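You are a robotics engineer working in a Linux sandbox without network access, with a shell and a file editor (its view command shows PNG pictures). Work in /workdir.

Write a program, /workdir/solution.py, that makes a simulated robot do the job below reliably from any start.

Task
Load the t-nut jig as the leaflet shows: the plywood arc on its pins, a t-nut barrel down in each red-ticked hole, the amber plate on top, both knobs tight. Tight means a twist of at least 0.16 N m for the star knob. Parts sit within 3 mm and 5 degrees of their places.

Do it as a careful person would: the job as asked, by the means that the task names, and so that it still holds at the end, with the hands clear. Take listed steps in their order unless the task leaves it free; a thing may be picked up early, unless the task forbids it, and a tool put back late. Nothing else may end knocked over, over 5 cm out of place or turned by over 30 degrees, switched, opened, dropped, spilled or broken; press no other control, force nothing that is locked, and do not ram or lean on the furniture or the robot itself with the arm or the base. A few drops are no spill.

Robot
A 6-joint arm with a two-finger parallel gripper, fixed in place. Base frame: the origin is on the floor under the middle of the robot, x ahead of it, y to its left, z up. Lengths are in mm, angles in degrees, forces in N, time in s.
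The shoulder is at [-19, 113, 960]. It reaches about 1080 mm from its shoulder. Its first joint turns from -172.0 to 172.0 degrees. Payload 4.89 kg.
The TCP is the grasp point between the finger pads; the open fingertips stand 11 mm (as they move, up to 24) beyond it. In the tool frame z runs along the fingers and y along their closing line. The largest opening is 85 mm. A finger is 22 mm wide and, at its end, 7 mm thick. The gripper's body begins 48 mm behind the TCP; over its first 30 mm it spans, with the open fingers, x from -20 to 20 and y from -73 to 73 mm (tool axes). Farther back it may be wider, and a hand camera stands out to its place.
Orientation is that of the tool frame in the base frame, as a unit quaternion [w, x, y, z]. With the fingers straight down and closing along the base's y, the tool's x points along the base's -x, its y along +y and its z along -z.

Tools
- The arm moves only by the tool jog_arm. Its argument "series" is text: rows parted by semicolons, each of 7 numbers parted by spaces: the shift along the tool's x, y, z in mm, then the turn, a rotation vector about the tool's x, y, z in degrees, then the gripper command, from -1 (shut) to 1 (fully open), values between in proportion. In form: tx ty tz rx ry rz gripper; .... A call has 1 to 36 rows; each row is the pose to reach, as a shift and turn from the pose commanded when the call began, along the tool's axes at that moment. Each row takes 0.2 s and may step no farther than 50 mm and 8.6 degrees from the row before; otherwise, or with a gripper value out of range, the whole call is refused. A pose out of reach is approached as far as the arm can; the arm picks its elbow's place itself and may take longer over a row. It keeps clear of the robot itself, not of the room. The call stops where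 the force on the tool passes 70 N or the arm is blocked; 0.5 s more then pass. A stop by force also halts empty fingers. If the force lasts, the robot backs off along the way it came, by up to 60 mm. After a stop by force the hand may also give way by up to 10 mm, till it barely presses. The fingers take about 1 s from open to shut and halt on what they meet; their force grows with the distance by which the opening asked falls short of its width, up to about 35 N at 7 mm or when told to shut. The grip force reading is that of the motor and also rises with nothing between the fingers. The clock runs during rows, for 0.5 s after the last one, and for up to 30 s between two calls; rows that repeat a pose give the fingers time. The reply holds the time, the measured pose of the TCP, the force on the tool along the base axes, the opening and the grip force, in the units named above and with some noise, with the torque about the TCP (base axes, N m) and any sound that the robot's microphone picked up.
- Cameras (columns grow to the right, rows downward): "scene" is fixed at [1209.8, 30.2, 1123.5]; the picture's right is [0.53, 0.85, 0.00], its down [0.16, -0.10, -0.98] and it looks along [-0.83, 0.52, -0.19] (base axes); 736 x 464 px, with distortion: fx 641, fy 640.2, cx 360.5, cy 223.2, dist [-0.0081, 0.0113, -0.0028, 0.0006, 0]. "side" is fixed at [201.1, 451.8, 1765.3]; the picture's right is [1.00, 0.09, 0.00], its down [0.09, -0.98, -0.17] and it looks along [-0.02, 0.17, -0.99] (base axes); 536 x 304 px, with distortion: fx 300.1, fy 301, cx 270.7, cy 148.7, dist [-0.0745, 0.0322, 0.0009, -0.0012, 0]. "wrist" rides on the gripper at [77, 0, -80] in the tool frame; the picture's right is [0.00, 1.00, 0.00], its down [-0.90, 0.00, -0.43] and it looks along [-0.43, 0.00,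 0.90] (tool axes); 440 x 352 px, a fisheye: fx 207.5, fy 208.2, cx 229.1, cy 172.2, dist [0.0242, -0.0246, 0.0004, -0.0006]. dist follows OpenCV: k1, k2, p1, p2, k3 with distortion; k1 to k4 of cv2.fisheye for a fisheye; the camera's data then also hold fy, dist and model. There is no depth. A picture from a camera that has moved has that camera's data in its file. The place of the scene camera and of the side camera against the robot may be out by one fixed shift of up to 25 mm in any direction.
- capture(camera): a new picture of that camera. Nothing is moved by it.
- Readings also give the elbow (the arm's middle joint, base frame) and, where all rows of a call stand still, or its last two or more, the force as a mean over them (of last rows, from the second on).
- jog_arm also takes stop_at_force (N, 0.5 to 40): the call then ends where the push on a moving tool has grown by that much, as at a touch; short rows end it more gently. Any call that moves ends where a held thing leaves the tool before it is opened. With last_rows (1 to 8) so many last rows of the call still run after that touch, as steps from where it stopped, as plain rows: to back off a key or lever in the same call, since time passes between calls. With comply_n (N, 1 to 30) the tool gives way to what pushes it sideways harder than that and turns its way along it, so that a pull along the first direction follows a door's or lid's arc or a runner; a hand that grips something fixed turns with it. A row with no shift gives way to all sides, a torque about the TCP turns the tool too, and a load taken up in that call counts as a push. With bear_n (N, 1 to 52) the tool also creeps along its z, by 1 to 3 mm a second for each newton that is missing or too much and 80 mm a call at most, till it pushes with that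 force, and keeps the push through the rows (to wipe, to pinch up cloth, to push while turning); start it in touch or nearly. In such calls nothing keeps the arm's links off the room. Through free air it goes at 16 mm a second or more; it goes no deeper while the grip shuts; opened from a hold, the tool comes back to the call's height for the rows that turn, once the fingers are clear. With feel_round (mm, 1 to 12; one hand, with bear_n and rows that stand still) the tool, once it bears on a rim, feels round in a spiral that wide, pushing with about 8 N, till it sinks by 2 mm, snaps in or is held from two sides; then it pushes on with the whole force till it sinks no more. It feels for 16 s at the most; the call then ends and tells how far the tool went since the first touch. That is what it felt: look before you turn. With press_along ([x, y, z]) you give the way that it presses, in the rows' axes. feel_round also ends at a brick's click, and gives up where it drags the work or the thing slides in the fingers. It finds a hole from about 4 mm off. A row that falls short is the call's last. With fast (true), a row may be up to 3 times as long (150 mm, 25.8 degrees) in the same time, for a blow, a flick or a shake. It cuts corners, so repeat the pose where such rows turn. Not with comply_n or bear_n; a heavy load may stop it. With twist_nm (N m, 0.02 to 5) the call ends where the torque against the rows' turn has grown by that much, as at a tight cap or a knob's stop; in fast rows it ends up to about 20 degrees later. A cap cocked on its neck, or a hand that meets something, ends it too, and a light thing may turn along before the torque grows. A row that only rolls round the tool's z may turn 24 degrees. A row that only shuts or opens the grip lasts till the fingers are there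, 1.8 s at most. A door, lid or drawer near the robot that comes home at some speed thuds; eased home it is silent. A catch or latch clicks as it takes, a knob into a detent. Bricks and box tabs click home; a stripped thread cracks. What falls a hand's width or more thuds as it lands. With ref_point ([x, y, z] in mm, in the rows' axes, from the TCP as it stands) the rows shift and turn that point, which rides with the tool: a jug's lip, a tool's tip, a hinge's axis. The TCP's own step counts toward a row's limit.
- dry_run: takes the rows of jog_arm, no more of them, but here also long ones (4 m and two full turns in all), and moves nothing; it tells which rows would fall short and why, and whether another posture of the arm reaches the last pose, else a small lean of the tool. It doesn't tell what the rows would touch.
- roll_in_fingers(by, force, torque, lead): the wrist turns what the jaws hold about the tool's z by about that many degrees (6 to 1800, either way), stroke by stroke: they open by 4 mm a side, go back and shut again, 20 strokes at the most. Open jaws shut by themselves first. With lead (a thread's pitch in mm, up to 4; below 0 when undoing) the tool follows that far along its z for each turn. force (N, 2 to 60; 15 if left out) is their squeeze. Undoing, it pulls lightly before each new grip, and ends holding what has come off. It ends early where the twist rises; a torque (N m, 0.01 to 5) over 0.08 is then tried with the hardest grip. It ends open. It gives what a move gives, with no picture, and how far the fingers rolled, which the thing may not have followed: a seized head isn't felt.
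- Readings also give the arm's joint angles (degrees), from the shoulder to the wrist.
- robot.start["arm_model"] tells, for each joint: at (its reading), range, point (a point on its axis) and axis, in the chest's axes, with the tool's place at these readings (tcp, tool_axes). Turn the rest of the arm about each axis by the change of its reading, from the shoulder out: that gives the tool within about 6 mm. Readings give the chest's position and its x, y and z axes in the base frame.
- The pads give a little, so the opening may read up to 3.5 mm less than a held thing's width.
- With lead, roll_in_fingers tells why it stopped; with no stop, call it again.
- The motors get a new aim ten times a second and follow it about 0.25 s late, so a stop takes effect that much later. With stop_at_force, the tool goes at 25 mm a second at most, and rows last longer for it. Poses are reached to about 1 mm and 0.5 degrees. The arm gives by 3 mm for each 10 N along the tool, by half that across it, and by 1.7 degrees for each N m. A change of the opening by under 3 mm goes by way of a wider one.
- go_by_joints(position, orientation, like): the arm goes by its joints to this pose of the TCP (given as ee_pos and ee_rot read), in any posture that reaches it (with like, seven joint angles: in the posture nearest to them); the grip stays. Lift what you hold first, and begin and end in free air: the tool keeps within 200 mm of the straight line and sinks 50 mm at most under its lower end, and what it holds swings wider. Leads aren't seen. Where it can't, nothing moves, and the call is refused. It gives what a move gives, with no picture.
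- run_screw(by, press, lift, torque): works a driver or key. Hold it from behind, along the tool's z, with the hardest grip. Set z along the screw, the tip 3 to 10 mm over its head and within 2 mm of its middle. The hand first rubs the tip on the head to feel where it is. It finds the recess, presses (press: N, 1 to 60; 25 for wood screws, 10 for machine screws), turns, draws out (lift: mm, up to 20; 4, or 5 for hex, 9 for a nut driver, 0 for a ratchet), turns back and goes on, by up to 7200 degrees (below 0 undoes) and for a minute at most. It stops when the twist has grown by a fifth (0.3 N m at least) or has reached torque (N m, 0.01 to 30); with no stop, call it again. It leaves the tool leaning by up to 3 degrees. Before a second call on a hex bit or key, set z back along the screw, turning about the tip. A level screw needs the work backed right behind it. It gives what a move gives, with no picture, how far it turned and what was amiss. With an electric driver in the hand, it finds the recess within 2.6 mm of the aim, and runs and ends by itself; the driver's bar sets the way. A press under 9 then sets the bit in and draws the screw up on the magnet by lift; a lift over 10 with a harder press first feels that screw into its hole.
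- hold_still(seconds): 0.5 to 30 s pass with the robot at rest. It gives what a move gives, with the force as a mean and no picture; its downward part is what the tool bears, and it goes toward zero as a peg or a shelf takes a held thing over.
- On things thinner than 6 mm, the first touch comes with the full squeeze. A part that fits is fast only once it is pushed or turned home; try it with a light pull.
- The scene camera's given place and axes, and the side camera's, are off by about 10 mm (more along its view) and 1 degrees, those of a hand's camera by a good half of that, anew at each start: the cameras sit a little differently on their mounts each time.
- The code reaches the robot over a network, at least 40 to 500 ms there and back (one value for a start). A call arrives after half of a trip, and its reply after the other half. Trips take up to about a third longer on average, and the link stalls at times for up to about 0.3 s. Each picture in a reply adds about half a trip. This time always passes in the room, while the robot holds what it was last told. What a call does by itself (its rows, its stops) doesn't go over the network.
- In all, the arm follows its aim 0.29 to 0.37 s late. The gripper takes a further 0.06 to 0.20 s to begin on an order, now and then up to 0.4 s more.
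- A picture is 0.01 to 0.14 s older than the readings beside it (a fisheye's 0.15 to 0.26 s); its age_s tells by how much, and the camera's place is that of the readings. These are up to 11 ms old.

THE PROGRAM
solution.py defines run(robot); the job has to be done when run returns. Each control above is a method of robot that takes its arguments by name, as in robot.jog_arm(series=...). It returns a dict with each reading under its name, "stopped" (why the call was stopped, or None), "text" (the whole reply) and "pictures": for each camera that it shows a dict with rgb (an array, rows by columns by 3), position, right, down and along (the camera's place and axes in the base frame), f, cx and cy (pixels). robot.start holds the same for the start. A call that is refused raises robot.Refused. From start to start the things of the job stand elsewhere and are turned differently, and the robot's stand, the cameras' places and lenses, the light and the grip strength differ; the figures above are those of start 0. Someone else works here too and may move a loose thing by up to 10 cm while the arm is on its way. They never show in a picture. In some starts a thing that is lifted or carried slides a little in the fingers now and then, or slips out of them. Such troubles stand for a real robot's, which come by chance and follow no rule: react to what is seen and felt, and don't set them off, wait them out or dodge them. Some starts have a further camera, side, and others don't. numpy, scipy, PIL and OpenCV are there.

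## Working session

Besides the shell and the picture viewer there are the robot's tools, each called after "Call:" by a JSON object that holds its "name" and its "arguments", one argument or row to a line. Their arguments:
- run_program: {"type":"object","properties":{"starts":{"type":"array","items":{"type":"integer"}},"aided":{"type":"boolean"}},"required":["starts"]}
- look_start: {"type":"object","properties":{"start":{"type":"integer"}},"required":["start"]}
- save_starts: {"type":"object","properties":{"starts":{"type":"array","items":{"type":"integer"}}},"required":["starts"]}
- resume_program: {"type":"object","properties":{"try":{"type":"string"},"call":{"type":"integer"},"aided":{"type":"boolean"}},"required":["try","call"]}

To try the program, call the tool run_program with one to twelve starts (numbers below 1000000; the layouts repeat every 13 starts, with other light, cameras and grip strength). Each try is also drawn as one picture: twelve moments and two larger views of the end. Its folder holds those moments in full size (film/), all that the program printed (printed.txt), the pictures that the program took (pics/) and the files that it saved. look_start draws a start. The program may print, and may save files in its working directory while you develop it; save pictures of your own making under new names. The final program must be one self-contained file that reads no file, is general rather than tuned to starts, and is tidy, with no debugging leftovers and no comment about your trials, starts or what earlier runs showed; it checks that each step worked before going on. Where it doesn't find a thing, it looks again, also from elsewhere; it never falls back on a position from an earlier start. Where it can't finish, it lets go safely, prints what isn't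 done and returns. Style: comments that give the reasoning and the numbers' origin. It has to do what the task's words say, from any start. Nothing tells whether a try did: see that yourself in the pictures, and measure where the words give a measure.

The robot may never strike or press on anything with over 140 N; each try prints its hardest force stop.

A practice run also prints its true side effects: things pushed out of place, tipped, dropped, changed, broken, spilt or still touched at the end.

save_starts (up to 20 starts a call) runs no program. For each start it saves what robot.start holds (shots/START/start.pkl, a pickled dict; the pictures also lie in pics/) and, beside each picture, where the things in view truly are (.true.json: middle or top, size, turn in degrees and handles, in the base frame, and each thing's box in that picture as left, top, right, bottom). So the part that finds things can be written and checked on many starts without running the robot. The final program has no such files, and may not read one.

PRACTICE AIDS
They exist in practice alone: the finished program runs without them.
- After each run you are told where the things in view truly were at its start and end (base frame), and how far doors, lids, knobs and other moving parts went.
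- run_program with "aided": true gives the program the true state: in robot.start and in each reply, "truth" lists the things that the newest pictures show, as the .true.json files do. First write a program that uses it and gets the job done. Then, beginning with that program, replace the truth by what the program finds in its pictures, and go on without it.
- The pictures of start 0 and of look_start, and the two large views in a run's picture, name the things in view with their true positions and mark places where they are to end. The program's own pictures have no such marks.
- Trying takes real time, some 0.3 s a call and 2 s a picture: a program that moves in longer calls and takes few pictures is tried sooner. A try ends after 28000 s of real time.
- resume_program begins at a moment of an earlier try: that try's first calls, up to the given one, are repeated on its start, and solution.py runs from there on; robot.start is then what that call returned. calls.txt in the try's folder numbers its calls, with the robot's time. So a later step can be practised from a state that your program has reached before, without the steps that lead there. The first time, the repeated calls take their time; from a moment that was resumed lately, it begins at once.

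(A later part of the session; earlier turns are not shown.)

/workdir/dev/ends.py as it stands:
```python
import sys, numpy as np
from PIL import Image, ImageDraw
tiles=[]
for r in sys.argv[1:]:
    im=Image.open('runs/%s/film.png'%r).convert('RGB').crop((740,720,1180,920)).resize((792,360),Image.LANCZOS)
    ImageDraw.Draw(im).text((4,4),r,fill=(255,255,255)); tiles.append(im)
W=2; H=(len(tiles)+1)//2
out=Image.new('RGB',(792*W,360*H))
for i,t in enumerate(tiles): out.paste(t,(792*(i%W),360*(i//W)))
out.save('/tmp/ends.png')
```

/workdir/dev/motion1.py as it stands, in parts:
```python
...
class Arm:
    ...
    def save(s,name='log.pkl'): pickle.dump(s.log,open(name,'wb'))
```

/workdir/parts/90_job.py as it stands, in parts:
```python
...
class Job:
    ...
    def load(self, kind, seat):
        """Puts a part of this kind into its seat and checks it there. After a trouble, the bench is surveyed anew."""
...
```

View /tmp/ends.png

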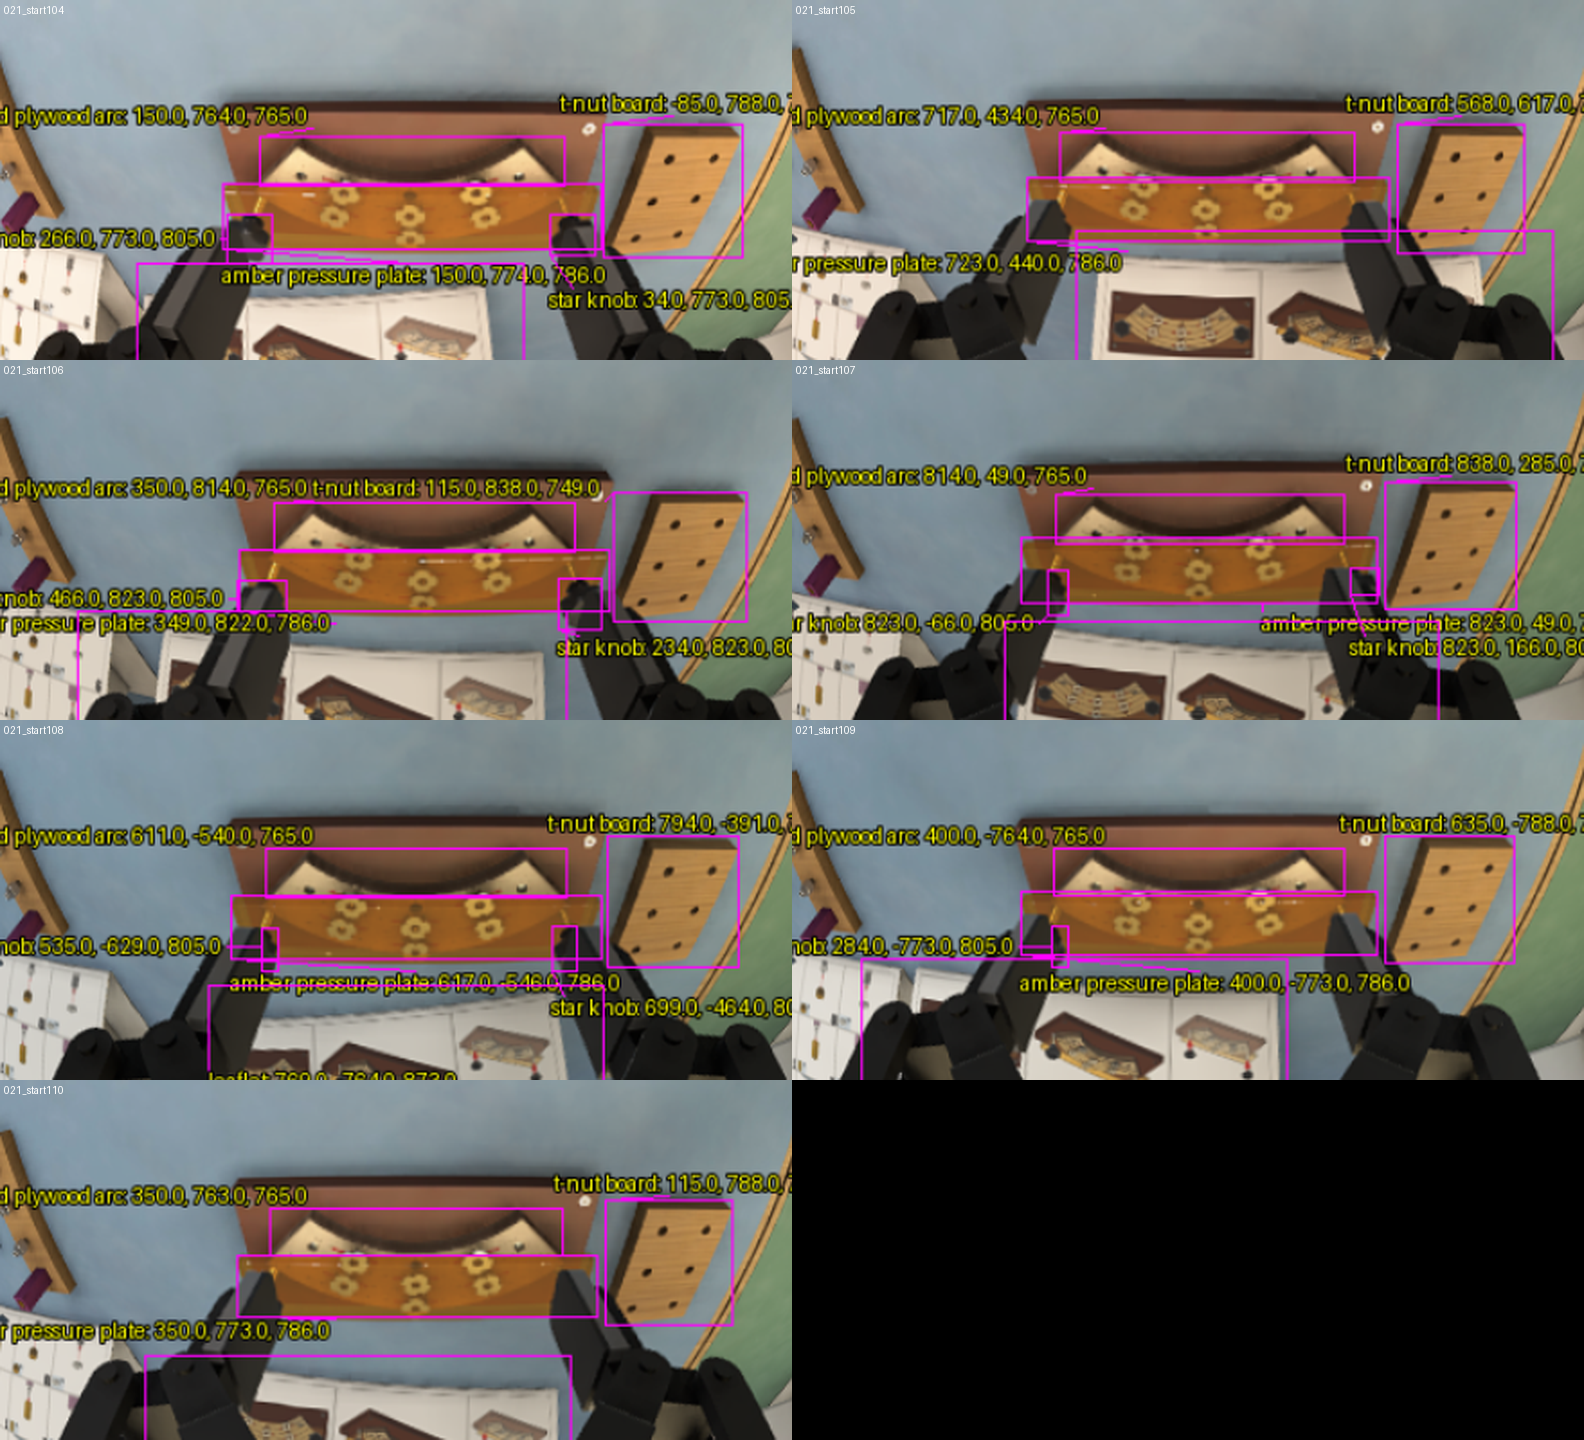

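Call:
{"name": "run_program", "arguments": {
  "starts": [111,112,113,114,115,116],
  "aided": false
}}

```text
start 111: the program ran to its end; ended at 1006 s after 390 calls; force stops 0; side effects: none; picture: runs/022_start111/film.png
truly, at the start (base frame, mm): drilled plywood arc middle [128.0, 599.0, 747.0], turned -13.0 degrees; long t-nut middle [-88.0, 884.0, 748.0], turned 17.0 degrees; long t-nut middle [134.0, 846.0, 748.0], turned -88.0 degrees; long t-nut middle [-142.0, 699.0, 748.0], turned 132.0 degrees; long t-nut middle [213.0, 874.0, 748.0], turned 40.0 degrees; long t-nut middle [97.0, 666.0, 748.0], turned -140.0 degrees; long t-nut middle [345.0, 687.0, 748.0], turned -137.0 degrees; amber pressure plate middle [451.0, 648.0, 745.0], turned 179.0 degrees; star knob middle [439.0, 838.0, 753.0], turned -29.0 degrees; star knob middle [502.0, 770.0, 753.0], turned 122.0 degrees
truly, at the end (base frame, mm): drilled plywood arc middle [200.0, 764.0, 765.0], turned 0.0 degrees; long t-nut middle [246.0, 752.0, 774.0], turned 3.0 degrees; long t-nut middle [200.0, 799.0, 774.0], turned -88.0 degrees; long t-nut middle [145.0, 775.0, 774.0], turned 132.0 degrees; long t-nut middle [255.0, 775.0, 774.0], turned 40.0 degrees; long t-nut middle [155.0, 752.0, 774.0], turned -138.0 degrees; long t-nut middle [200.0, 774.0, 774.0], turned -150.0 degrees; amber pressure plate middle [200.0, 773.0, 786.0], turned -180.0 degrees; star knob middle [316.0, 773.0, 805.0], turned -14.0 degrees; star knob middle [84.0, 773.0, 805.0], turned 150.0 degrees; t-nut board middle [-35.0, 788.0, 749.0], turned 0.0 degrees; leaflet middle [217.0, 1012.0, 873.0], turned 0.0 degrees

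start 112: the program ran to its end; ended at 987 s after 377 calls; force stops 0; side effects: none; picture: runs/022_start112/film.png
truly, at the start (base frame, mm): drilled plywood arc middle [423.0, 357.0, 747.0], turned -48.0 degrees; long t-nut middle [588.0, 612.0, 748.0], turned -115.0 degrees; long t-nut middle [470.0, 577.0, 748.0], turned -59.0 degrees; long t-nut middle [457.0, 206.0, 748.0], turned -82.0 degrees; long t-nut middle [549.0, 204.0, 748.0], turned 171.0 degrees; long t-nut middle [436.0, 459.0, 748.0], turned 100.0 degrees; long t-nut middle [418.0, 564.0, 748.0], turned 147.0 degrees; amber pressure plate middle [750.0, 84.0, 745.0], turned 162.0 degrees; star knob middle [874.0, 236.0, 753.0], turned -56.0 degrees; star knob middle [830.0, 307.0, 753.0], turned 126.0 degrees; leaflet middle [834.0, 495.0, 873.0], turned -44.0 degrees; t-nut board middle [532.0, 511.0, 749.0], turned -45.0 degrees
truly, at the end (base frame, mm): drilled plywood arc middle [681.0, 328.0, 765.0], turned -45.0 degrees; long t-nut middle [729.0, 297.0, 774.0], turned -115.0 degrees; long t-nut middle [706.0, 287.0, 774.0], turned -74.0 degrees; long t-nut middle [641.0, 351.0, 774.0], turned -84.0 degrees; long t-nut middle [651.0, 375.0, 774.0], turned -143.0 degrees; long t-nut middle [689.0, 335.0, 774.0], turned 85.0 degrees; long t-nut middle [707.0, 353.0, 774.0], turned 117.0 degrees; amber pressure plate middle [688.0, 334.0, 786.0], turned 135.0 degrees; star knob middle [770.0, 252.0, 805.0], turned -58.0 degrees; star knob middle [606.0, 416.0, 805.0], turned 153.0 degrees; t-nut board middle [532.0, 511.0, 749.0], turned -45.0 degrees; leaflet middle [834.0, 495.0, 873.0], turned -44.0 degrees

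start 113: the program ran to its end; ended at 1130 s after 407 calls; force stops 0; side effects: none; picture: runs/022_start113/film.png
truly, at the start (base frame, mm): drilled plywood arc middle [43.0, 593.0, 747.0], turned 180.0 degrees; long t-nut middle [275.0, 503.0, 748.0], turned 129.0 degrees; long t-nut middle [201.0, 816.0, 748.0], turned -135.0 degrees; long t-nut middle [138.0, 680.0, 748.0], turned -10.0 degrees; long t-nut middle [190.0, 549.0, 748.0], turned -78.0 degrees; long t-nut middle [133.0, 510.0, 748.0], turned -20.0 degrees; long t-nut middle [152.0, 765.0, 747.0], turned 66.0 degrees; amber pressure plate middle [505.0, 541.0, 745.0], turned -10.0 degrees; star knob middle [496.0, 752.0, 753.0], turned -155.0 degrees; star knob middle [471.0, 631.0, 753.0], turned 23.0 degrees; t-nut board middle [65.0, 738.0, 749.0], turned 0.0 degrees
truly, at the end (base frame, mm): drilled plywood arc middle [300.0, 714.0, 765.0], turned 0.0 degrees; long t-nut middle [244.0, 726.0, 774.0], turned 174.0 degrees; long t-nut middle [346.0, 702.0, 774.0], turned -150.0 degrees; long t-nut middle [300.0, 749.0, 774.0], turned 64.0 degrees; long t-nut middle [300.0, 724.0, 774.0], turned -78.0 degrees; long t-nut middle [254.0, 702.0, 774.0], turned -18.0 degrees; amber pressure plate middle [299.0, 723.0, 786.0], turned 0.0 degrees; star knob middle [416.0, 723.0, 805.0], turned -147.0 degrees; star knob middle [184.0, 723.0, 805.0], turned 15.0 degrees; t-nut board middle [65.0, 738.0, 749.0], turned 0.0 degrees; leaflet middle [276.0, 964.0, 873.0], turned 1.0 degrees

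start 114: the program ran to its end; ended at 1034 s after 427 calls; force stops 0; side effects: none; picture: runs/022_start114/film.png
truly, at the start (base frame, mm): drilled plywood arc middle [86.0, 615.0, 747.0], turned -7.0 degrees; long t-nut middle [-89.0, 832.0, 748.0], turned -169.0 degrees; long t-nut middle [57.0, 887.0, 748.0], turned 151.0 degrees; long t-nut middle [241.0, 857.0, 748.0], turned 109.0 degrees; long t-nut middle [310.0, 626.0, 747.0], turned 163.0 degrees; long t-nut middle [-85.0, 790.0, 748.0], turned -175.0 degrees; long t-nut middle [102.0, 842.0, 748.0], turned 101.0 degrees; amber pressure plate middle [440.0, 597.0, 745.0], turned 5.0 degrees; star knob middle [566.0, 812.0, 753.0], turned -100.0 degrees; star knob middle [499.0, 730.0, 753.0], turned 162.0 degrees
truly, at the end (base frame, mm): drilled plywood arc middle [250.0, 764.0, 765.0], turned 0.0 degrees; long t-nut middle [195.0, 775.0, 774.0], turned -154.0 degrees; long t-nut middle [250.0, 799.0, 774.0], turned 137.0 degrees; long t-nut middle [295.0, 752.0, 774.0], turned 110.0 degrees; long t-nut middle [305.0, 775.0, 774.0], turned 97.0 degrees; long t-nut middle [204.0, 752.0, 774.0], turned 171.0 degrees; long t-nut middle [250.0, 774.0, 774.0], turned 87.0 degrees; amber pressure plate middle [250.0, 773.0, 786.0], turned 0.0 degrees; star knob middle [366.0, 773.0, 805.0], turned -86.0 degrees; star knob middle [134.0, 773.0, 805.0], turned -177.0 degrees; t-nut board middle [15.0, 788.0, 749.0], turned 0.0 degrees; leaflet middle [204.0, 1040.0, 873.0], turned -6.0 degrees

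start 115: the program ran to its end; ended at 1450 s after 565 calls; force stops 0; side effects: none; picture: runs/022_start115/film.png
truly, at the start (base frame, mm): drilled plywood arc middle [373.0, 450.0, 747.0], turned -84.0 degrees; long t-nut middle [493.0, 344.0, 748.0], turned 24.0 degrees; long t-nut middle [822.0, 413.0, 748.0], turned 81.0 degrees; long t-nut middle [641.0, 577.0, 748.0], turned 135.0 degrees; long t-nut middle [496.0, 441.0, 748.0], turned 7.0 degrees; long t-nut middle [547.0, 307.0, 748.0], turned 59.0 degrees; long t-nut middle [425.0, 599.0, 748.0], turned 93.0 degrees; amber pressure plate middle [681.0, 260.0, 745.0], turned -41.0 degrees; star knob middle [844.0, 217.0, 753.0], turned 127.0 degrees; star knob middle [930.0, 276.0, 753.0], turned -178.0 degrees
truly, at the end (base frame, mm): drilled plywood arc middle [682.0, 398.0, 765.0], turned -45.0 degrees; long t-nut middle [641.0, 422.0, 774.0], turned 25.0 degrees; long t-nut middle [706.0, 358.0, 774.0], turned 79.0 degrees; long t-nut middle [729.0, 367.0, 774.0], turned 135.0 degrees; long t-nut middle [688.0, 406.0, 774.0], turned -7.0 degrees; long t-nut middle [651.0, 445.0, 774.0], turned 75.0 degrees; long t-nut middle [706.0, 423.0, 774.0], turned 65.0 degrees; amber pressure plate middle [688.0, 405.0, 786.0], turned 135.0 degrees; star knob middle [606.0, 487.0, 805.0], turned 150.0 degrees; star knob middle [770.0, 323.0, 805.0], turned -164.0 degrees; t-nut board middle [532.0, 582.0, 749.0], turned -45.0 degrees; leaflet middle [852.0, 570.0, 873.0], turned -45.0 degrees
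Looking again: the t-nut is not where it was measured.

start 116: the program ran to its end; ended at 1047 s after 397 calls; force stops 0; side effects: none; picture: runs/022_start116/film.png
truly, at the start (base frame, mm): drilled plywood arc middle [190.0, 614.0, 747.0], turned 0.0 degrees; long t-nut middle [201.0, 674.0, 748.0], turned -15.0 degrees; long t-nut middle [253.0, 537.0, 748.0], turned -5.0 degrees; long t-nut middle [276.0, 843.0, 748.0], turned -44.0 degrees; long t-nut middle [187.0, 818.0, 748.0], turned 175.0 degrees; long t-nut middle [15.0, 890.0, 748.0], turned 141.0 degrees; long t-nut middle [72.0, 917.0, 748.0], turned 117.0 degrees; amber pressure plate middle [467.0, 612.0, 745.0], turned -170.0 degrees; star knob middle [622.0, 787.0, 753.0], turned -54.0 degrees; star knob middle [570.0, 716.0, 753.0], turned -117.0 degrees
truly, at the end (base frame, mm): drilled plywood arc middle [350.0, 764.0, 765.0], turned 0.0 degrees; long t-nut middle [294.0, 776.0, 774.0], turned 14.0 degrees; long t-nut middle [305.0, 752.0, 774.0], turned 10.0 degrees; long t-nut middle [350.0, 799.0, 774.0], turned -59.0 degrees; long t-nut middle [350.0, 773.0, 774.0], turned -121.0 degrees; long t-nut middle [395.0, 752.0, 774.0], turned 112.0 degrees; long t-nut middle [406.0, 775.0, 774.0], turned 92.0 degrees; amber pressure plate middle [350.0, 773.0, 786.0], turned -180.0 degrees; star knob middle [466.0, 773.0, 805.0], turned -26.0 degrees; star knob middle [234.0, 773.0, 805.0], turned -87.0 degrees; t-nut board middle [115.0, 788.0, 749.0], turned 0.0 degrees; leaflet middle [364.0, 1006.0, 873.0], turned 9.0 degrees
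```

```bash
cd /workdir; python3 dev/ends.py 022_start11{1,2,3,4,5,6}; md5sum solution.py runs/022_start11*/solution.py; for r in runs/02[12]_*; do echo $r $(grep -c roll_in $r/calls.txt) $(cat $r/printed.txt | wc -l); done; grep -h -A1 "roll" runs/018_start*/trace.txt | grep -i "rose" | head -3 | cut -c1-420
```

```text
9d0d3d6b207541d9cc0096a3eabdbaaf  solution.py
9d0d3d6b207541d9cc0096a3eabdbaaf  runs/022_start111/solution.py
9d0d3d6b207541d9cc0096a3eabdbaaf  runs/022_start112/solution.py
9d0d3d6b207541d9cc0096a3eabdbaaf  runs/022_start113/solution.py
9d0d3d6b207541d9cc0096a3eabdbaaf  runs/022_start114/solution.py
9d0d3d6b207541d9cc0096a3eabdbaaf  runs/022_start115/solution.py
9d0d3d6b207541d9cc0096a3eabdbaaf  runs/022_start116/solution.py
runs/021_start104 6 0
runs/021_start105 6 3
runs/021_start106 6 0
runs/021_start107 6 1
runs/021_start108 6 0
runs/021_start109 6 2
runs/021_start110 6 1
runs/022_start111 6 0
runs/022_start112 6 0
runs/022_start113 6 0
runs/022_start114 6 0
runs/022_start115 6 1
runs/022_start116 6 0
    #394 roll t820 [ 33.9 772.3 830.4] yaw 265.22 lean -0.58 side -0.22 w 50.4 F [ 1.5  0.2 -0.4] rows 1 {'by': 1800, 'force': 20, 'torque': 0.3, 'lead': 1.25} the twist at the wrist rose to the torque asked for 
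    TEXT t: 819.6 | ee_pos: [33.9, 772.3, 830.4] | ee_rot: [0.005, -0.677, 0.736, 0.002] | contact_force: [1.5, 0.2, -0.4] | mean force: [0.02, 0.07, 0.06] | ft_torque: [0.02, 0.02, -0.02] | gripper_width: 50.4 | finger_force: 0.0 | joint angles: [82.0, 46.8, 0.0, 70.4, 117.9, 90.2, -3.2] | elbow: [95.9, 307.2, 1250.3] | chest  ... 0.4 | finger_force: 0.0 | joint angles: [82.0, 46.8, 0.0, 70.4, 117.9, 90.2, -3.2] | e
    #437 roll t1072 [266.  773.8 832.3] yaw 245.35 lean -0.08 side -1.14 w 51.6 F [-0.5 -0.3 -0.9] rows 1 {'by': 1800, 'force': 20, 'torque': 0.3, 'lead': 1.25} the twist at the wrist rose to the torque asked for 
```

View /tmp/ends.png

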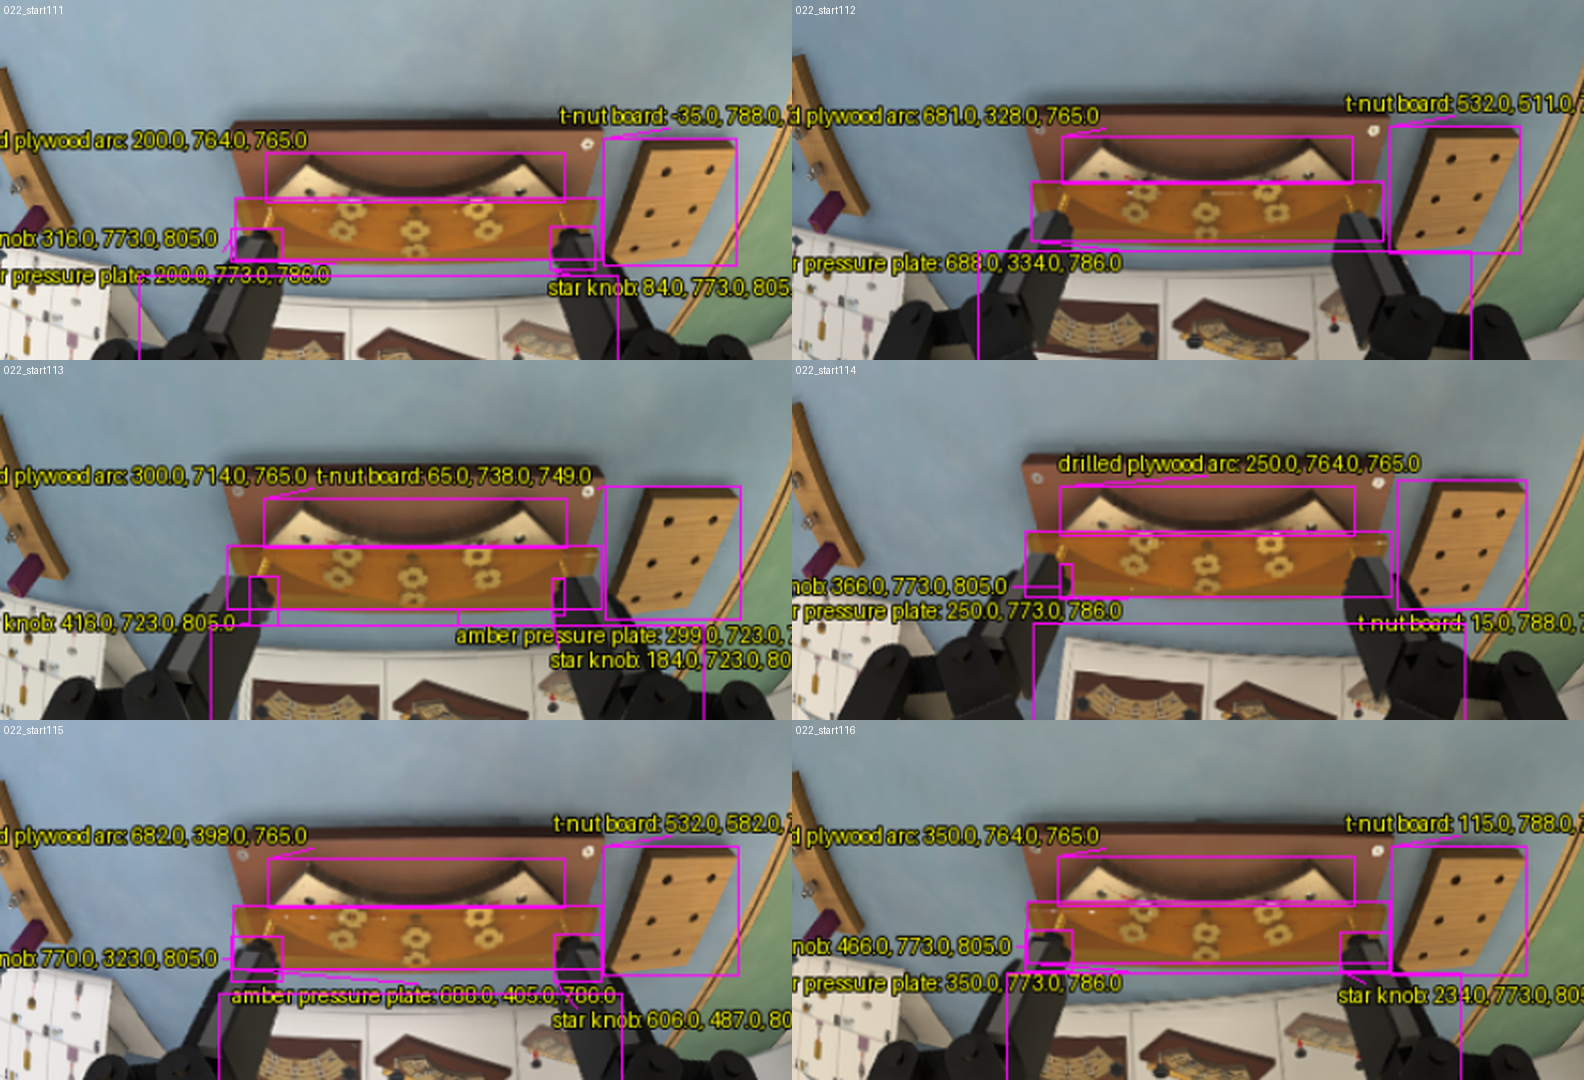

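```bash
cd /workdir; ls runs/022_start113/pics/*.png | wc -l; python3 - <<'EOF'
import glob, json, numpy as np
from PIL import Image, ImageDraw
fs=sorted(glob.glob('/workdir/runs/022_start113/pics/*_wrist.png'))
sel=[]
for f in fs:
    j=json.load(open(f[:-3]+'json'))
    p=np.array(j['position']); a=np.array(j['along'])
    hit=p+a*(773-p[2])/a[2]
    if abs(hit[0]-300)<90 and abs(hit[1]-720)<60 and 890<p[2]<960: sel.append(f)
print(len(sel),[f.split('/')[-1][:3] for f in sel])
n=len(sel); pick=[sel[i] for i in np.linspace(0,n-1,min(n,12)).astype(int)]
out=Image.new('RGB',(440*4,352*3))
for i,f in enumerate(pick):
    im=Image.open(f).convert('RGB'); ImageDraw.Draw(im).text((4,4),f.split('/')[-1],fill=(255,255,0)); out.paste(im,(440*(i%4),352*(i//4)))
out.save('/tmp/ticks.png')
EOF
```

```text
107
31 ['020', '024', '032', '189', '197', '200', '203', '207', '210', '213', '217', '220', '232', '238', '251', '258', '271', '277', '291', '297', '310', '317', '351', '357', '360', '363', '367', '370', '383', '390', '396']
```

View /tmp/ticks.png

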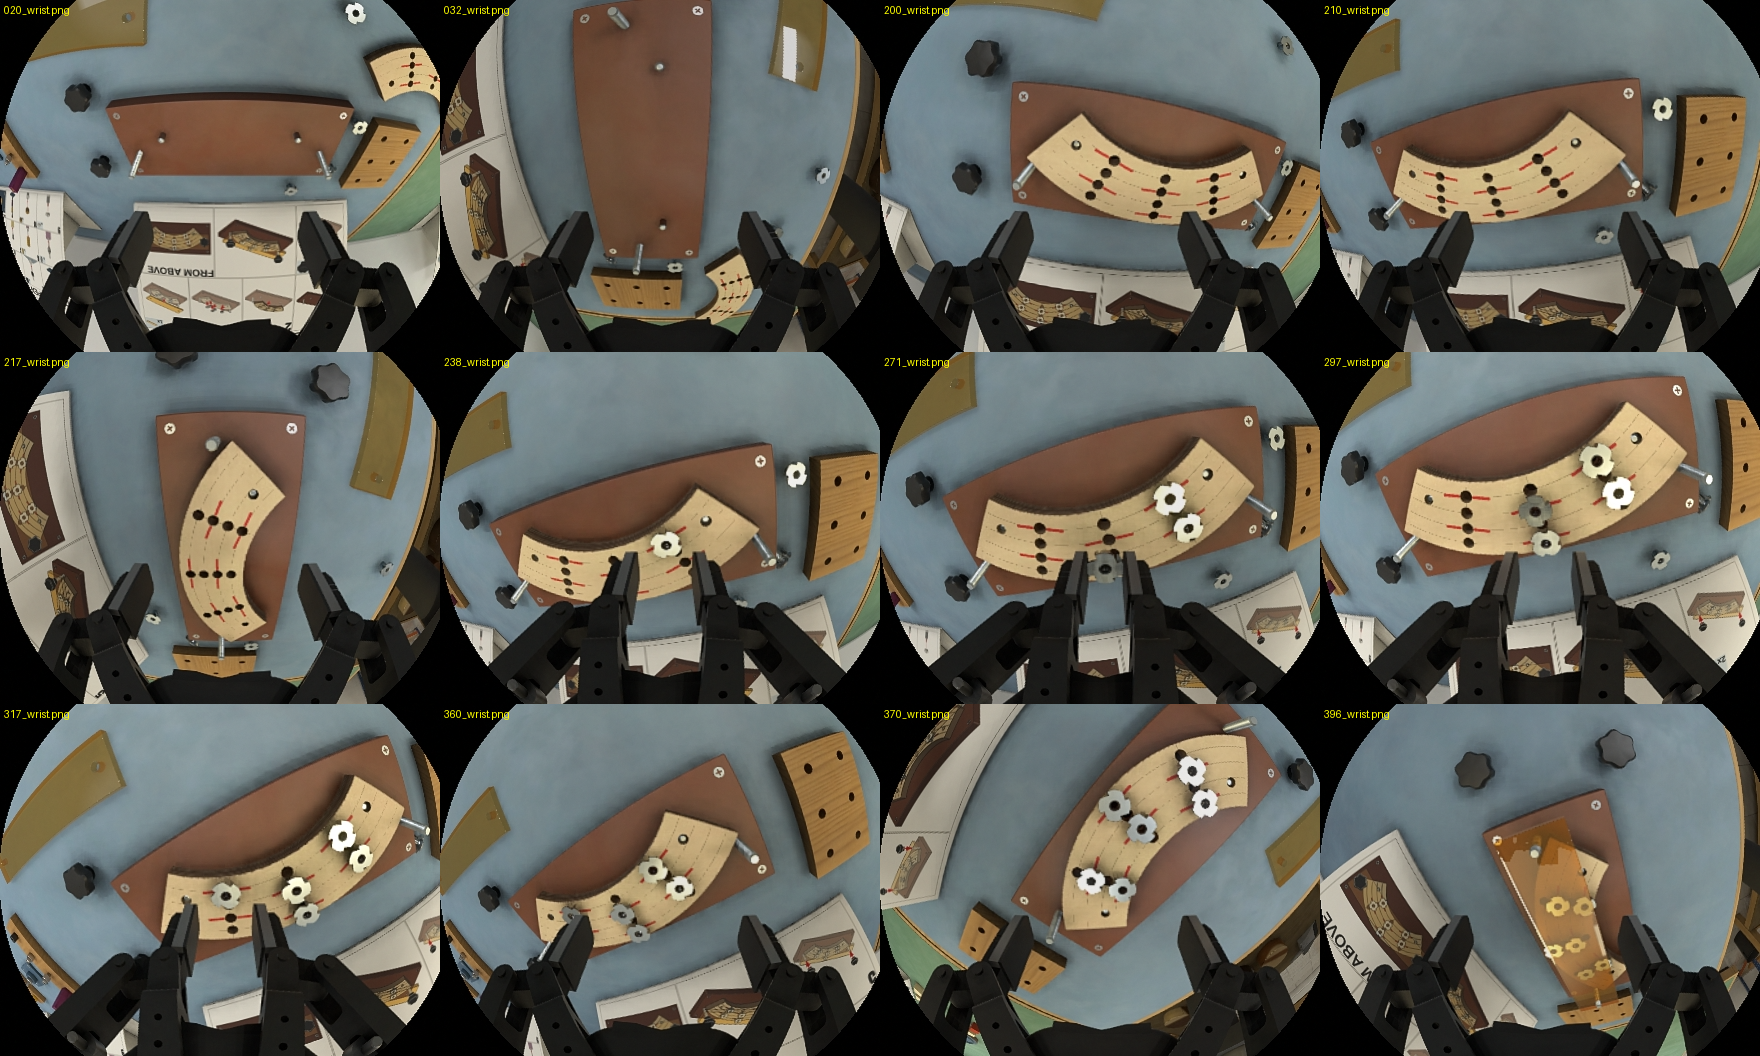

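Call:
{"name": "run_program", "arguments": {
  "starts": [4821,37219,90533,152870,264418,388051,517346,642907],
  "aided": false
}}

```text
start 4821: the program ran to its end; ended at 942 s after 377 calls; force stops 0; side effects: none; picture: runs/023_start4821/film.png
truly, at the start (base frame, mm): drilled plywood arc middle [373.0, 450.0, 747.0], turned -84.0 degrees; long t-nut middle [493.0, 344.0, 748.0], turned 24.0 degrees; long t-nut middle [822.0, 413.0, 748.0], turned 81.0 degrees; long t-nut middle [641.0, 577.0, 748.0], turned 135.0 degrees; long t-nut middle [496.0, 441.0, 748.0], turned 7.0 degrees; long t-nut middle [547.0, 307.0, 748.0], turned 59.0 degrees; long t-nut middle [425.0, 599.0, 748.0], turned 93.0 degrees; amber pressure plate middle [681.0, 260.0, 745.0], turned -41.0 degrees; star knob middle [844.0, 217.0, 753.0], turned 127.0 degrees; star knob middle [930.0, 276.0, 753.0], turned -178.0 degrees
truly, at the end (base frame, mm): drilled plywood arc middle [681.0, 399.0, 765.0], turned -45.0 degrees; long t-nut middle [641.0, 423.0, 774.0], turned 25.0 degrees; long t-nut middle [728.0, 368.0, 774.0], turned 81.0 degrees; long t-nut middle [705.0, 358.0, 774.0], turned 150.0 degrees; long t-nut middle [688.0, 406.0, 774.0], turned -8.0 degrees; long t-nut middle [650.0, 446.0, 774.0], turned 89.0 degrees; long t-nut middle [706.0, 424.0, 774.0], turned 65.0 degrees; amber pressure plate middle [688.0, 406.0, 786.0], turned 135.0 degrees; star knob middle [606.0, 487.0, 805.0], turned 145.0 degrees; star knob middle [770.0, 323.0, 805.0], turned -166.0 degrees; t-nut board middle [532.0, 582.0, 749.0], turned -45.0 degrees; leaflet middle [852.0, 570.0, 873.0], turned -45.0 degrees

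start 37219: the program ran to its end; ended at 1284 s after 541 calls; force stops 0; side effects: none; picture: runs/023_start37219/film.png
truly, at the start (base frame, mm): drilled plywood arc middle [-5.0, 595.0, 747.0], turned 5.0 degrees; long t-nut middle [152.0, 571.0, 747.0], turned 85.0 degrees; long t-nut middle [102.0, 555.0, 748.0], turned 55.0 degrees; long t-nut middle [108.0, 621.0, 748.0], turned 160.0 degrees; long t-nut middle [164.0, 535.0, 747.0], turned 126.0 degrees; long t-nut middle [-25.0, 679.0, 748.0], turned 130.0 degrees; long t-nut middle [112.0, 859.0, 748.0], turned -41.0 degrees; amber pressure plate middle [301.0, 565.0, 745.0], turned 177.0 degrees; star knob middle [475.0, 862.0, 753.0], turned -97.0 degrees; star knob middle [192.0, 645.0, 753.0], turned 15.0 degrees; black spacer middle [580.0, 661.0, 765.0], turned 0.0 degrees; end bushing middle [580.0, 709.0, 767.0], turned 0.0 degrees; left peg board middle [580.0, 733.0, 760.0], turned 0.0 degrees; middle bushing middle [580.0, 757.0, 770.0], turned 0.0 degrees; purple pen blank middle [580.0, 805.0, 784.0], turned 0.0 degrees
truly, at the end (base frame, mm): drilled plywood arc middle [150.0, 764.0, 765.0], turned 0.0 degrees; long t-nut middle [195.0, 752.0, 774.0], turned 131.0 degrees; long t-nut middle [104.0, 752.0, 774.0], turned 55.0 degrees; long t-nut middle [94.0, 776.0, 774.0], turned -170.0 degrees; long t-nut middle [205.0, 776.0, 774.0], turned -178.0 degrees; long t-nut middle [150.0, 774.0, 774.0], turned 114.0 degrees; long t-nut middle [150.0, 800.0, 774.0], turned -57.0 degrees; amber pressure plate middle [149.0, 773.0, 786.0], turned 180.0 degrees; star knob middle [266.0, 773.0, 805.0], turned -90.0 degrees; star knob middle [34.0, 773.0, 805.0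], turned 29.0 degrees; t-nut board middle [-85.0, 788.0, 749.0], turned 0.0 degrees; leaflet middle [269.0, 1035.0, 873.0], turned 9.0 degrees
Looking again: the t-nut has slid in the fingers.

start 90533: the program ran to its end; ended at 1712 s after 827 calls; force stops 0; side effects: none; picture: runs/023_start90533/film.png
truly, at the start (base frame, mm): drilled plywood arc middle [481.0, 458.0, 747.0], turned -40.0 degrees; long t-nut middle [680.0, 585.0, 748.0], turned -34.0 degrees; long t-nut middle [423.0, 564.0, 748.0], turned 107.0 degrees; long t-nut middle [512.0, 505.0, 748.0], turned 95.0 degrees; long t-nut middle [471.0, 422.0, 747.0], turned -76.0 degrees; long t-nut middle [517.0, 335.0, 748.0], turned 84.0 degrees; long t-nut middle [467.0, 546.0, 748.0], turned 170.0 degrees; amber pressure plate middle [737.0, 196.0, 745.0], turned -30.0 degrees; star knob middle [950.0, 244.0, 753.0], turned 24.0 degrees; star knob middle [961.0, 345.0, 753.0], turned -137.0 degrees; t-nut board middle [568.0, 617.0, 749.0], turned -45.0 degrees
truly, at the end (base frame, mm): drilled plywood arc middle [717.0, 434.0, 765.0], turned -45.0 degrees; long t-nut middle [724.0, 441.0, 774.0], turned -50.0 degrees; long t-nut middle [741.0, 393.0, 774.0], turned -8.0 degrees; long t-nut middle [686.0, 481.0, 774.0], turned 109.0 degrees; long t-nut middle [742.0, 458.0, 774.0], turned -112.0 degrees; long t-nut middle [765.0, 403.0, 774.0], turned 175.0 degrees; long t-nut middle [676.0, 458.0, 774.0], turned 158.0 degrees; amber pressure plate middle [723.0, 441.0, 786.0], turned -45.0 degrees; star knob middle [641.0, 523.0, 805.0], turned 51.0 degrees; star knob middle [805.0, 359.0, 805.0], turned -133.0 degrees; t-nut board middle [568.0, 617.0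, 749.0], turned -45.0 degrees; leaflet middle [798.0, 657.0, 873.0], turned -48.0 degrees
Looking again: the plywood arc is not where it was measured.
Looking again: the t-nut has slid in the fingers.

start 152870: the program ran to its end; ended at 1241 s after 575 calls; force stops 0; side effects: none; picture: runs/023_start152870/film.png
truly, at the start (base frame, mm): drilled plywood arc middle [648.0, 226.0, 747.0], turned -95.0 degrees; long t-nut middle [724.0, 225.0, 748.0], turned -151.0 degrees; long t-nut middle [576.0, 162.0, 748.0], turned -12.0 degrees; long t-nut middle [982.0, 316.0, 748.0], turned 12.0 degrees; long t-nut middle [598.0, 75.0, 748.0], turned -39.0 degrees; long t-nut middle [836.0, 385.0, 748.0], turned 14.0 degrees; long t-nut middle [682.0, 140.0, 748.0], turned -37.0 degrees; amber pressure plate middle [687.0, -155.0, 745.0], turned -66.0 degrees; star knob middle [888.0, -185.0, 753.0], turned -1.0 degrees; star knob middle [830.0, -237.0, 753.0], turned 140.0 degrees
truly, at the end (base frame, mm): drilled plywood arc middle [814.0, 50.0, 765.0], turned -90.0 degrees; long t-nut middle [849.0, 50.0, 774.0], turned -166.0 degrees; long t-nut middle [801.0, 96.0, 774.0], turned -25.0 degrees; long t-nut middle [802.0, 4.0, 774.0], turned -2.0 degrees; long t-nut middle [825.0, 105.0, 774.0], turned -22.0 degrees; long t-nut middle [826.0, -5.0, 774.0], turned 85.0 degrees; long t-nut middle [823.0, 50.0, 774.0], turned -52.0 degrees; amber pressure plate middle [823.0, 50.0, 786.0], turned 90.0 degrees; star knob middle [823.0, -66.0, 805.0], turned 33.0 degrees; star knob middle [823.0, 166.0, 805.0], turned 165.0 degrees; t-nut board middle [838.0, 285.0, 749.0], turned -90.0 degrees; leaflet middle [1069.0, 58.0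, 873.0], turned -98.0 degrees
Looking again: the t-nut has slid in the fingers.
Looking again: the star knob has slid in the fingers.

start 264418: the program ran to its end; ended at 1160 s after 432 calls; force stops 0; side effects: none; picture: runs/023_start264418/film.png
truly, at the start (base frame, mm): drilled plywood arc middle [373.0, 450.0, 747.0], turned -84.0 degrees; long t-nut middle [493.0, 345.0, 748.0], turned 24.0 degrees; long t-nut middle [821.0, 413.0, 748.0], turned 81.0 degrees; long t-nut middle [640.0, 577.0, 748.0], turned 136.0 degrees; long t-nut middle [496.0, 441.0, 748.0], turned 7.0 degrees; long t-nut middle [547.0, 307.0, 748.0], turned 59.0 degrees; long t-nut middle [425.0, 599.0, 748.0], turned 94.0 degrees; amber pressure plate middle [681.0, 260.0, 745.0], turned -41.0 degrees; star knob middle [843.0, 218.0, 753.0], turned 127.0 degrees; star knob middle [930.0, 276.0, 753.0], turned -178.0 degrees
truly, at the end (base frame, mm): drilled plywood arc middle [681.0, 399.0, 765.0], turned -45.0 degrees; long t-nut middle [641.0, 422.0, 774.0], turned 25.0 degrees; long t-nut middle [729.0, 369.0, 774.0], turned 81.0 degrees; long t-nut middle [705.0, 359.0, 774.0], turned 152.0 degrees; long t-nut middle [688.0, 406.0, 774.0], turned -7.0 degrees; long t-nut middle [650.0, 446.0, 774.0], turned 89.0 degrees; long t-nut middle [706.0, 424.0, 774.0], turned 68.0 degrees; amber pressure plate middle [688.0, 405.0, 786.0], turned -45.0 degrees; star knob middle [606.0, 487.0, 805.0], turned 149.0 degrees; star knob middle [770.0, 323.0, 805.0], turned -163.0 degrees; t-nut board middle [532.0, 582.0, 749.0], turned -45.0 degrees; leaflet middle [852.0, 571.0, 873.0], turned -45.0 degrees
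Looking again: the amber plate is not where it was measured.

start 388051: the program ran to its end; ended at 1172 s after 502 calls; force stops 0; side effects: none; picture: runs/023_start388051/film.png
truly, at the start (base frame, mm): drilled plywood arc middle [481.0, 459.0, 747.0], turned -40.0 degrees; long t-nut middle [679.0, 585.0, 748.0], turned -34.0 degrees; long t-nut middle [423.0, 564.0, 748.0], turned 107.0 degrees; long t-nut middle [512.0, 505.0, 748.0], turned 95.0 degrees; long t-nut middle [470.0, 422.0, 747.0], turned -76.0 degrees; long t-nut middle [517.0, 335.0, 748.0], turned 84.0 degrees; long t-nut middle [467.0, 546.0, 748.0], turned 170.0 degrees; amber pressure plate middle [737.0, 196.0, 745.0], turned -30.0 degrees; star knob middle [950.0, 244.0, 753.0], turned 24.0 degrees; star knob middle [961.0, 346.0, 753.0], turned -137.0 degrees; t-nut board middle [568.0, 618.0, 749.0], turned -45.0 degrees
truly, at the end (base frame, mm): drilled plywood arc middle [717.0, 434.0, 765.0], turned -45.0 degrees; long t-nut middle [742.0, 459.0, 774.0], turned -48.0 degrees; long t-nut middle [676.0, 458.0, 774.0], turned 77.0 degrees; long t-nut middle [724.0, 441.0, 774.0], turned 80.0 degrees; long t-nut middle [740.0, 393.0, 774.0], turned -109.0 degrees; long t-nut middle [764.0, 403.0, 774.0], turned -65.0 degrees; long t-nut middle [686.0, 481.0, 774.0], turned -175.0 degrees; amber pressure plate middle [723.0, 441.0, 786.0], turned -45.0 degrees; star knob middle [641.0, 523.0, 805.0], turned 48.0 degrees; star knob middle [805.0, 359.0, 805.0], turned -135.0 degrees; t-nut board middle [568.0, 618.0, 749.0], turned -45.0 degrees; leaflet middle [798.0, 657.0, 873.0], turned -48.0 degrees

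start 517346: the program ran to its end; ended at 1090 s after 434 calls; force stops 0; side effects: none; picture: runs/023_start517346/film.png
truly, at the start (base frame, mm): drilled plywood arc middle [373.0, 450.0, 747.0], turned -84.0 degrees; long t-nut middle [493.0, 345.0, 748.0], turned 24.0 degrees; long t-nut middle [821.0, 413.0, 748.0], turned 81.0 degrees; long t-nut middle [640.0, 577.0, 748.0], turned 136.0 degrees; long t-nut middle [496.0, 441.0, 748.0], turned 7.0 degrees; long t-nut middle [547.0, 307.0, 748.0], turned 59.0 degrees; long t-nut middle [425.0, 599.0, 748.0], turned 94.0 degrees; amber pressure plate middle [681.0, 260.0, 745.0], turned -41.0 degrees; star knob middle [843.0, 218.0, 753.0], turned 127.0 degrees; star knob middle [930.0, 276.0, 753.0], turned -178.0 degrees; black spacer middle [913.0, 22.0, 765.0], turned -45.0 degrees; end bushing middle [947.0, 56.0, 767.0], turned -45.0 degrees
truly, at the end (base frame, mm): drilled plywood arc middle [681.0, 399.0, 765.0], turned -45.0 degrees; long t-nut middle [640.0, 422.0, 774.0], turned 24.0 degrees; long t-nut middle [728.0, 368.0, 774.0], turned 81.0 degrees; long t-nut middle [705.0, 359.0, 774.0], turned 152.0 degrees; long t-nut middle [688.0, 406.0, 774.0], turned -8.0 degrees; long t-nut middle [650.0, 446.0, 774.0], turned 90.0 degrees; long t-nut middle [706.0, 424.0, 774.0], turned 65.0 degrees; amber pressure plate middle [687.0, 406.0, 786.0], turned 135.0 degrees; star knob middle [606.0, 487.0, 805.0], turned 146.0 degrees; star knob middle [770.0, 323.0, 805.0], turned -164.0 degrees; t-nut board middle [532.0, 582.0, 749.0], turned -45.0 degrees; leaflet middle [852.0, 571.0, 873.0], turned -45.0 degrees
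Looking again: the held thing left the tool.

start 642907: the program ran to its end; ended at 1020 s after 387 calls; force stops 0; side effects: none; picture: runs/023_start642907/film.png
truly, at the start (base frame, mm): drilled plywood arc middle [598.0, -584.0, 747.0], turned 169.0 degrees; long t-nut middle [506.0, -683.0, 748.0], turned 164.0 degrees; long t-nut middle [574.0, -531.0, 748.0], turned 167.0 degrees; long t-nut middle [721.0, -688.0, 748.0], turned 95.0 degrees; long t-nut middle [554.0, -708.0, 748.0], turned 106.0 degrees; long t-nut middle [688.0, -637.0, 748.0], turned 162.0 degrees; long t-nut middle [418.0, -574.0, 748.0], turned 34.0 degrees; amber pressure plate middle [190.0, -593.0, 745.0], turned 1.0 degrees; star knob middle [79.0, -785.0, 753.0], turned -13.0 degrees; star knob middle [378.0, -652.0, 753.0], turned -146.0 degrees; black spacer middle [-30.0, -661.0, 765.0], turned 180.0 degrees; end bushing middle [-30.0, -709.0, 767.0], turned 180.0 degrees; middle bushing middle [-30.0, -757.0, 770.0], turned -180.0 degrees; left peg board middle [-30.0, -733.0, 760.0], turned 180.0 degrees; purple pen blank middle [-30.0, -805.0, 784.0], turned 180.0 degrees
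truly, at the end (base frame, mm): drilled plywood arc middle [400.0, -764.0, 765.0], turned -180.0 degrees; long t-nut middle [401.0, -774.0, 774.0], turned -166.0 degrees; long t-nut middle [455.0, -775.0, 774.0], turned 152.0 degrees; long t-nut middle [346.0, -775.0, 774.0], turned 51.0 degrees; long t-nut middle [400.0, -799.0, 774.0], turned 20.0 degrees; long t-nut middle [355.0, -752.0, 774.0], turned 148.0 degrees; long t-nut middle [446.0, -752.0, 774.0], turned 34.0 degrees; amber pressure plate middle [400.0, -773.0, 786.0], turned 0.0 degrees; star knob middle [284.0, -773.0, 805.0], turned 2.0 degrees; star knob middle [516.0, -773.0, 805.0], turned -132.0 degrees; t-nut board middle [635.0, -788.0, 749.0], turned 180.0 degrees; leaflet middle [268.0, -996.0, 873.0], turned 178.0 degrees
```

```bash
cd /workdir; python3 dev/ends.py $(cd runs; ls -d 023_*); md5sum solution.py runs/02[123]_*/solution.py | cut -d' ' -f1 | sort | uniq -c; grep -n -i -E "open\(|pickle|truth|aided|debug|imwrite|np\.load|TODO" solution.py; grep -n -i -E "(#|\"\"\").*\b(starts?|trials?|runs?|practice)\b" solution.py | cut -c1-170; grep -n "print(" solution.py; for r in runs/02[123]_*; do echo "$r: $(tr '\n' '|' < $r/printed.txt)"; done
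```

```text
     22 9d0d3d6b207541d9cc0096a3eabdbaaf
117:THREAD = 7.0                            # how far a knob runs down its stud
417:    """A raster in the x-y plane of a frame; rows run along y."""
599:        """The jig's pose. The start's pictures say where to look first; after that the hand sweeps round the robot."""
752:    """The holes with a red line on either side. The lines run along the arc, out to 18 mm from the hole."""
1806:        """Runs the held knob down its stud (5.6 turns of 1.25 mm) till it takes 0.3 N m, about twice what is asked."""
612:                print('The jig is not there:', trouble)
1879:                print('Looking again: %s.' % trouble)
1920:        print('Nothing is loaded: %s.' % trouble)
1925:        print('Not finished: %s. Still to be loaded: %s.' % (trouble, job.missing()))
runs/021_start104: 
runs/021_start105: Looking again: the plywood arc is not where it was measured.|Looking again: the held thing left the tool.|Looking again: the held thing left the tool.|
runs/021_start106: 
runs/021_start107: Looking again: the t-nut has slid in the fingers.|
runs/021_start108: 
runs/021_start109: Looking again: the held thing left the tool.|Looking again: the held thing left the tool.|
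runs/021_start110: Looking again: the t-nut has slid in the fingers.|
runs/022_start111: 
runs/022_start112: 
runs/022_start113: 
runs/022_start114: 
runs/022_start115: Looking again: the t-nut is not where it was measured.|
runs/022_start116: 
runs/023_start152870: Looking again: the t-nut has slid in the fingers.|Looking again: the star knob has slid in the fingers.|
runs/023_start264418: Looking again: the amber plate is not where it was measured.|
runs/023_start37219: Looking again: the t-nut has slid in the fingers.|
runs/023_start388051: 
runs/023_start4821: 
runs/023_start517346: Looking again: the held thing left the tool.|
runs/023_start642907: 
runs/023_start90533: Looking again: the plywood arc is not where it was measured.|Looking again: the t-nut has slid in the fingers.|
```

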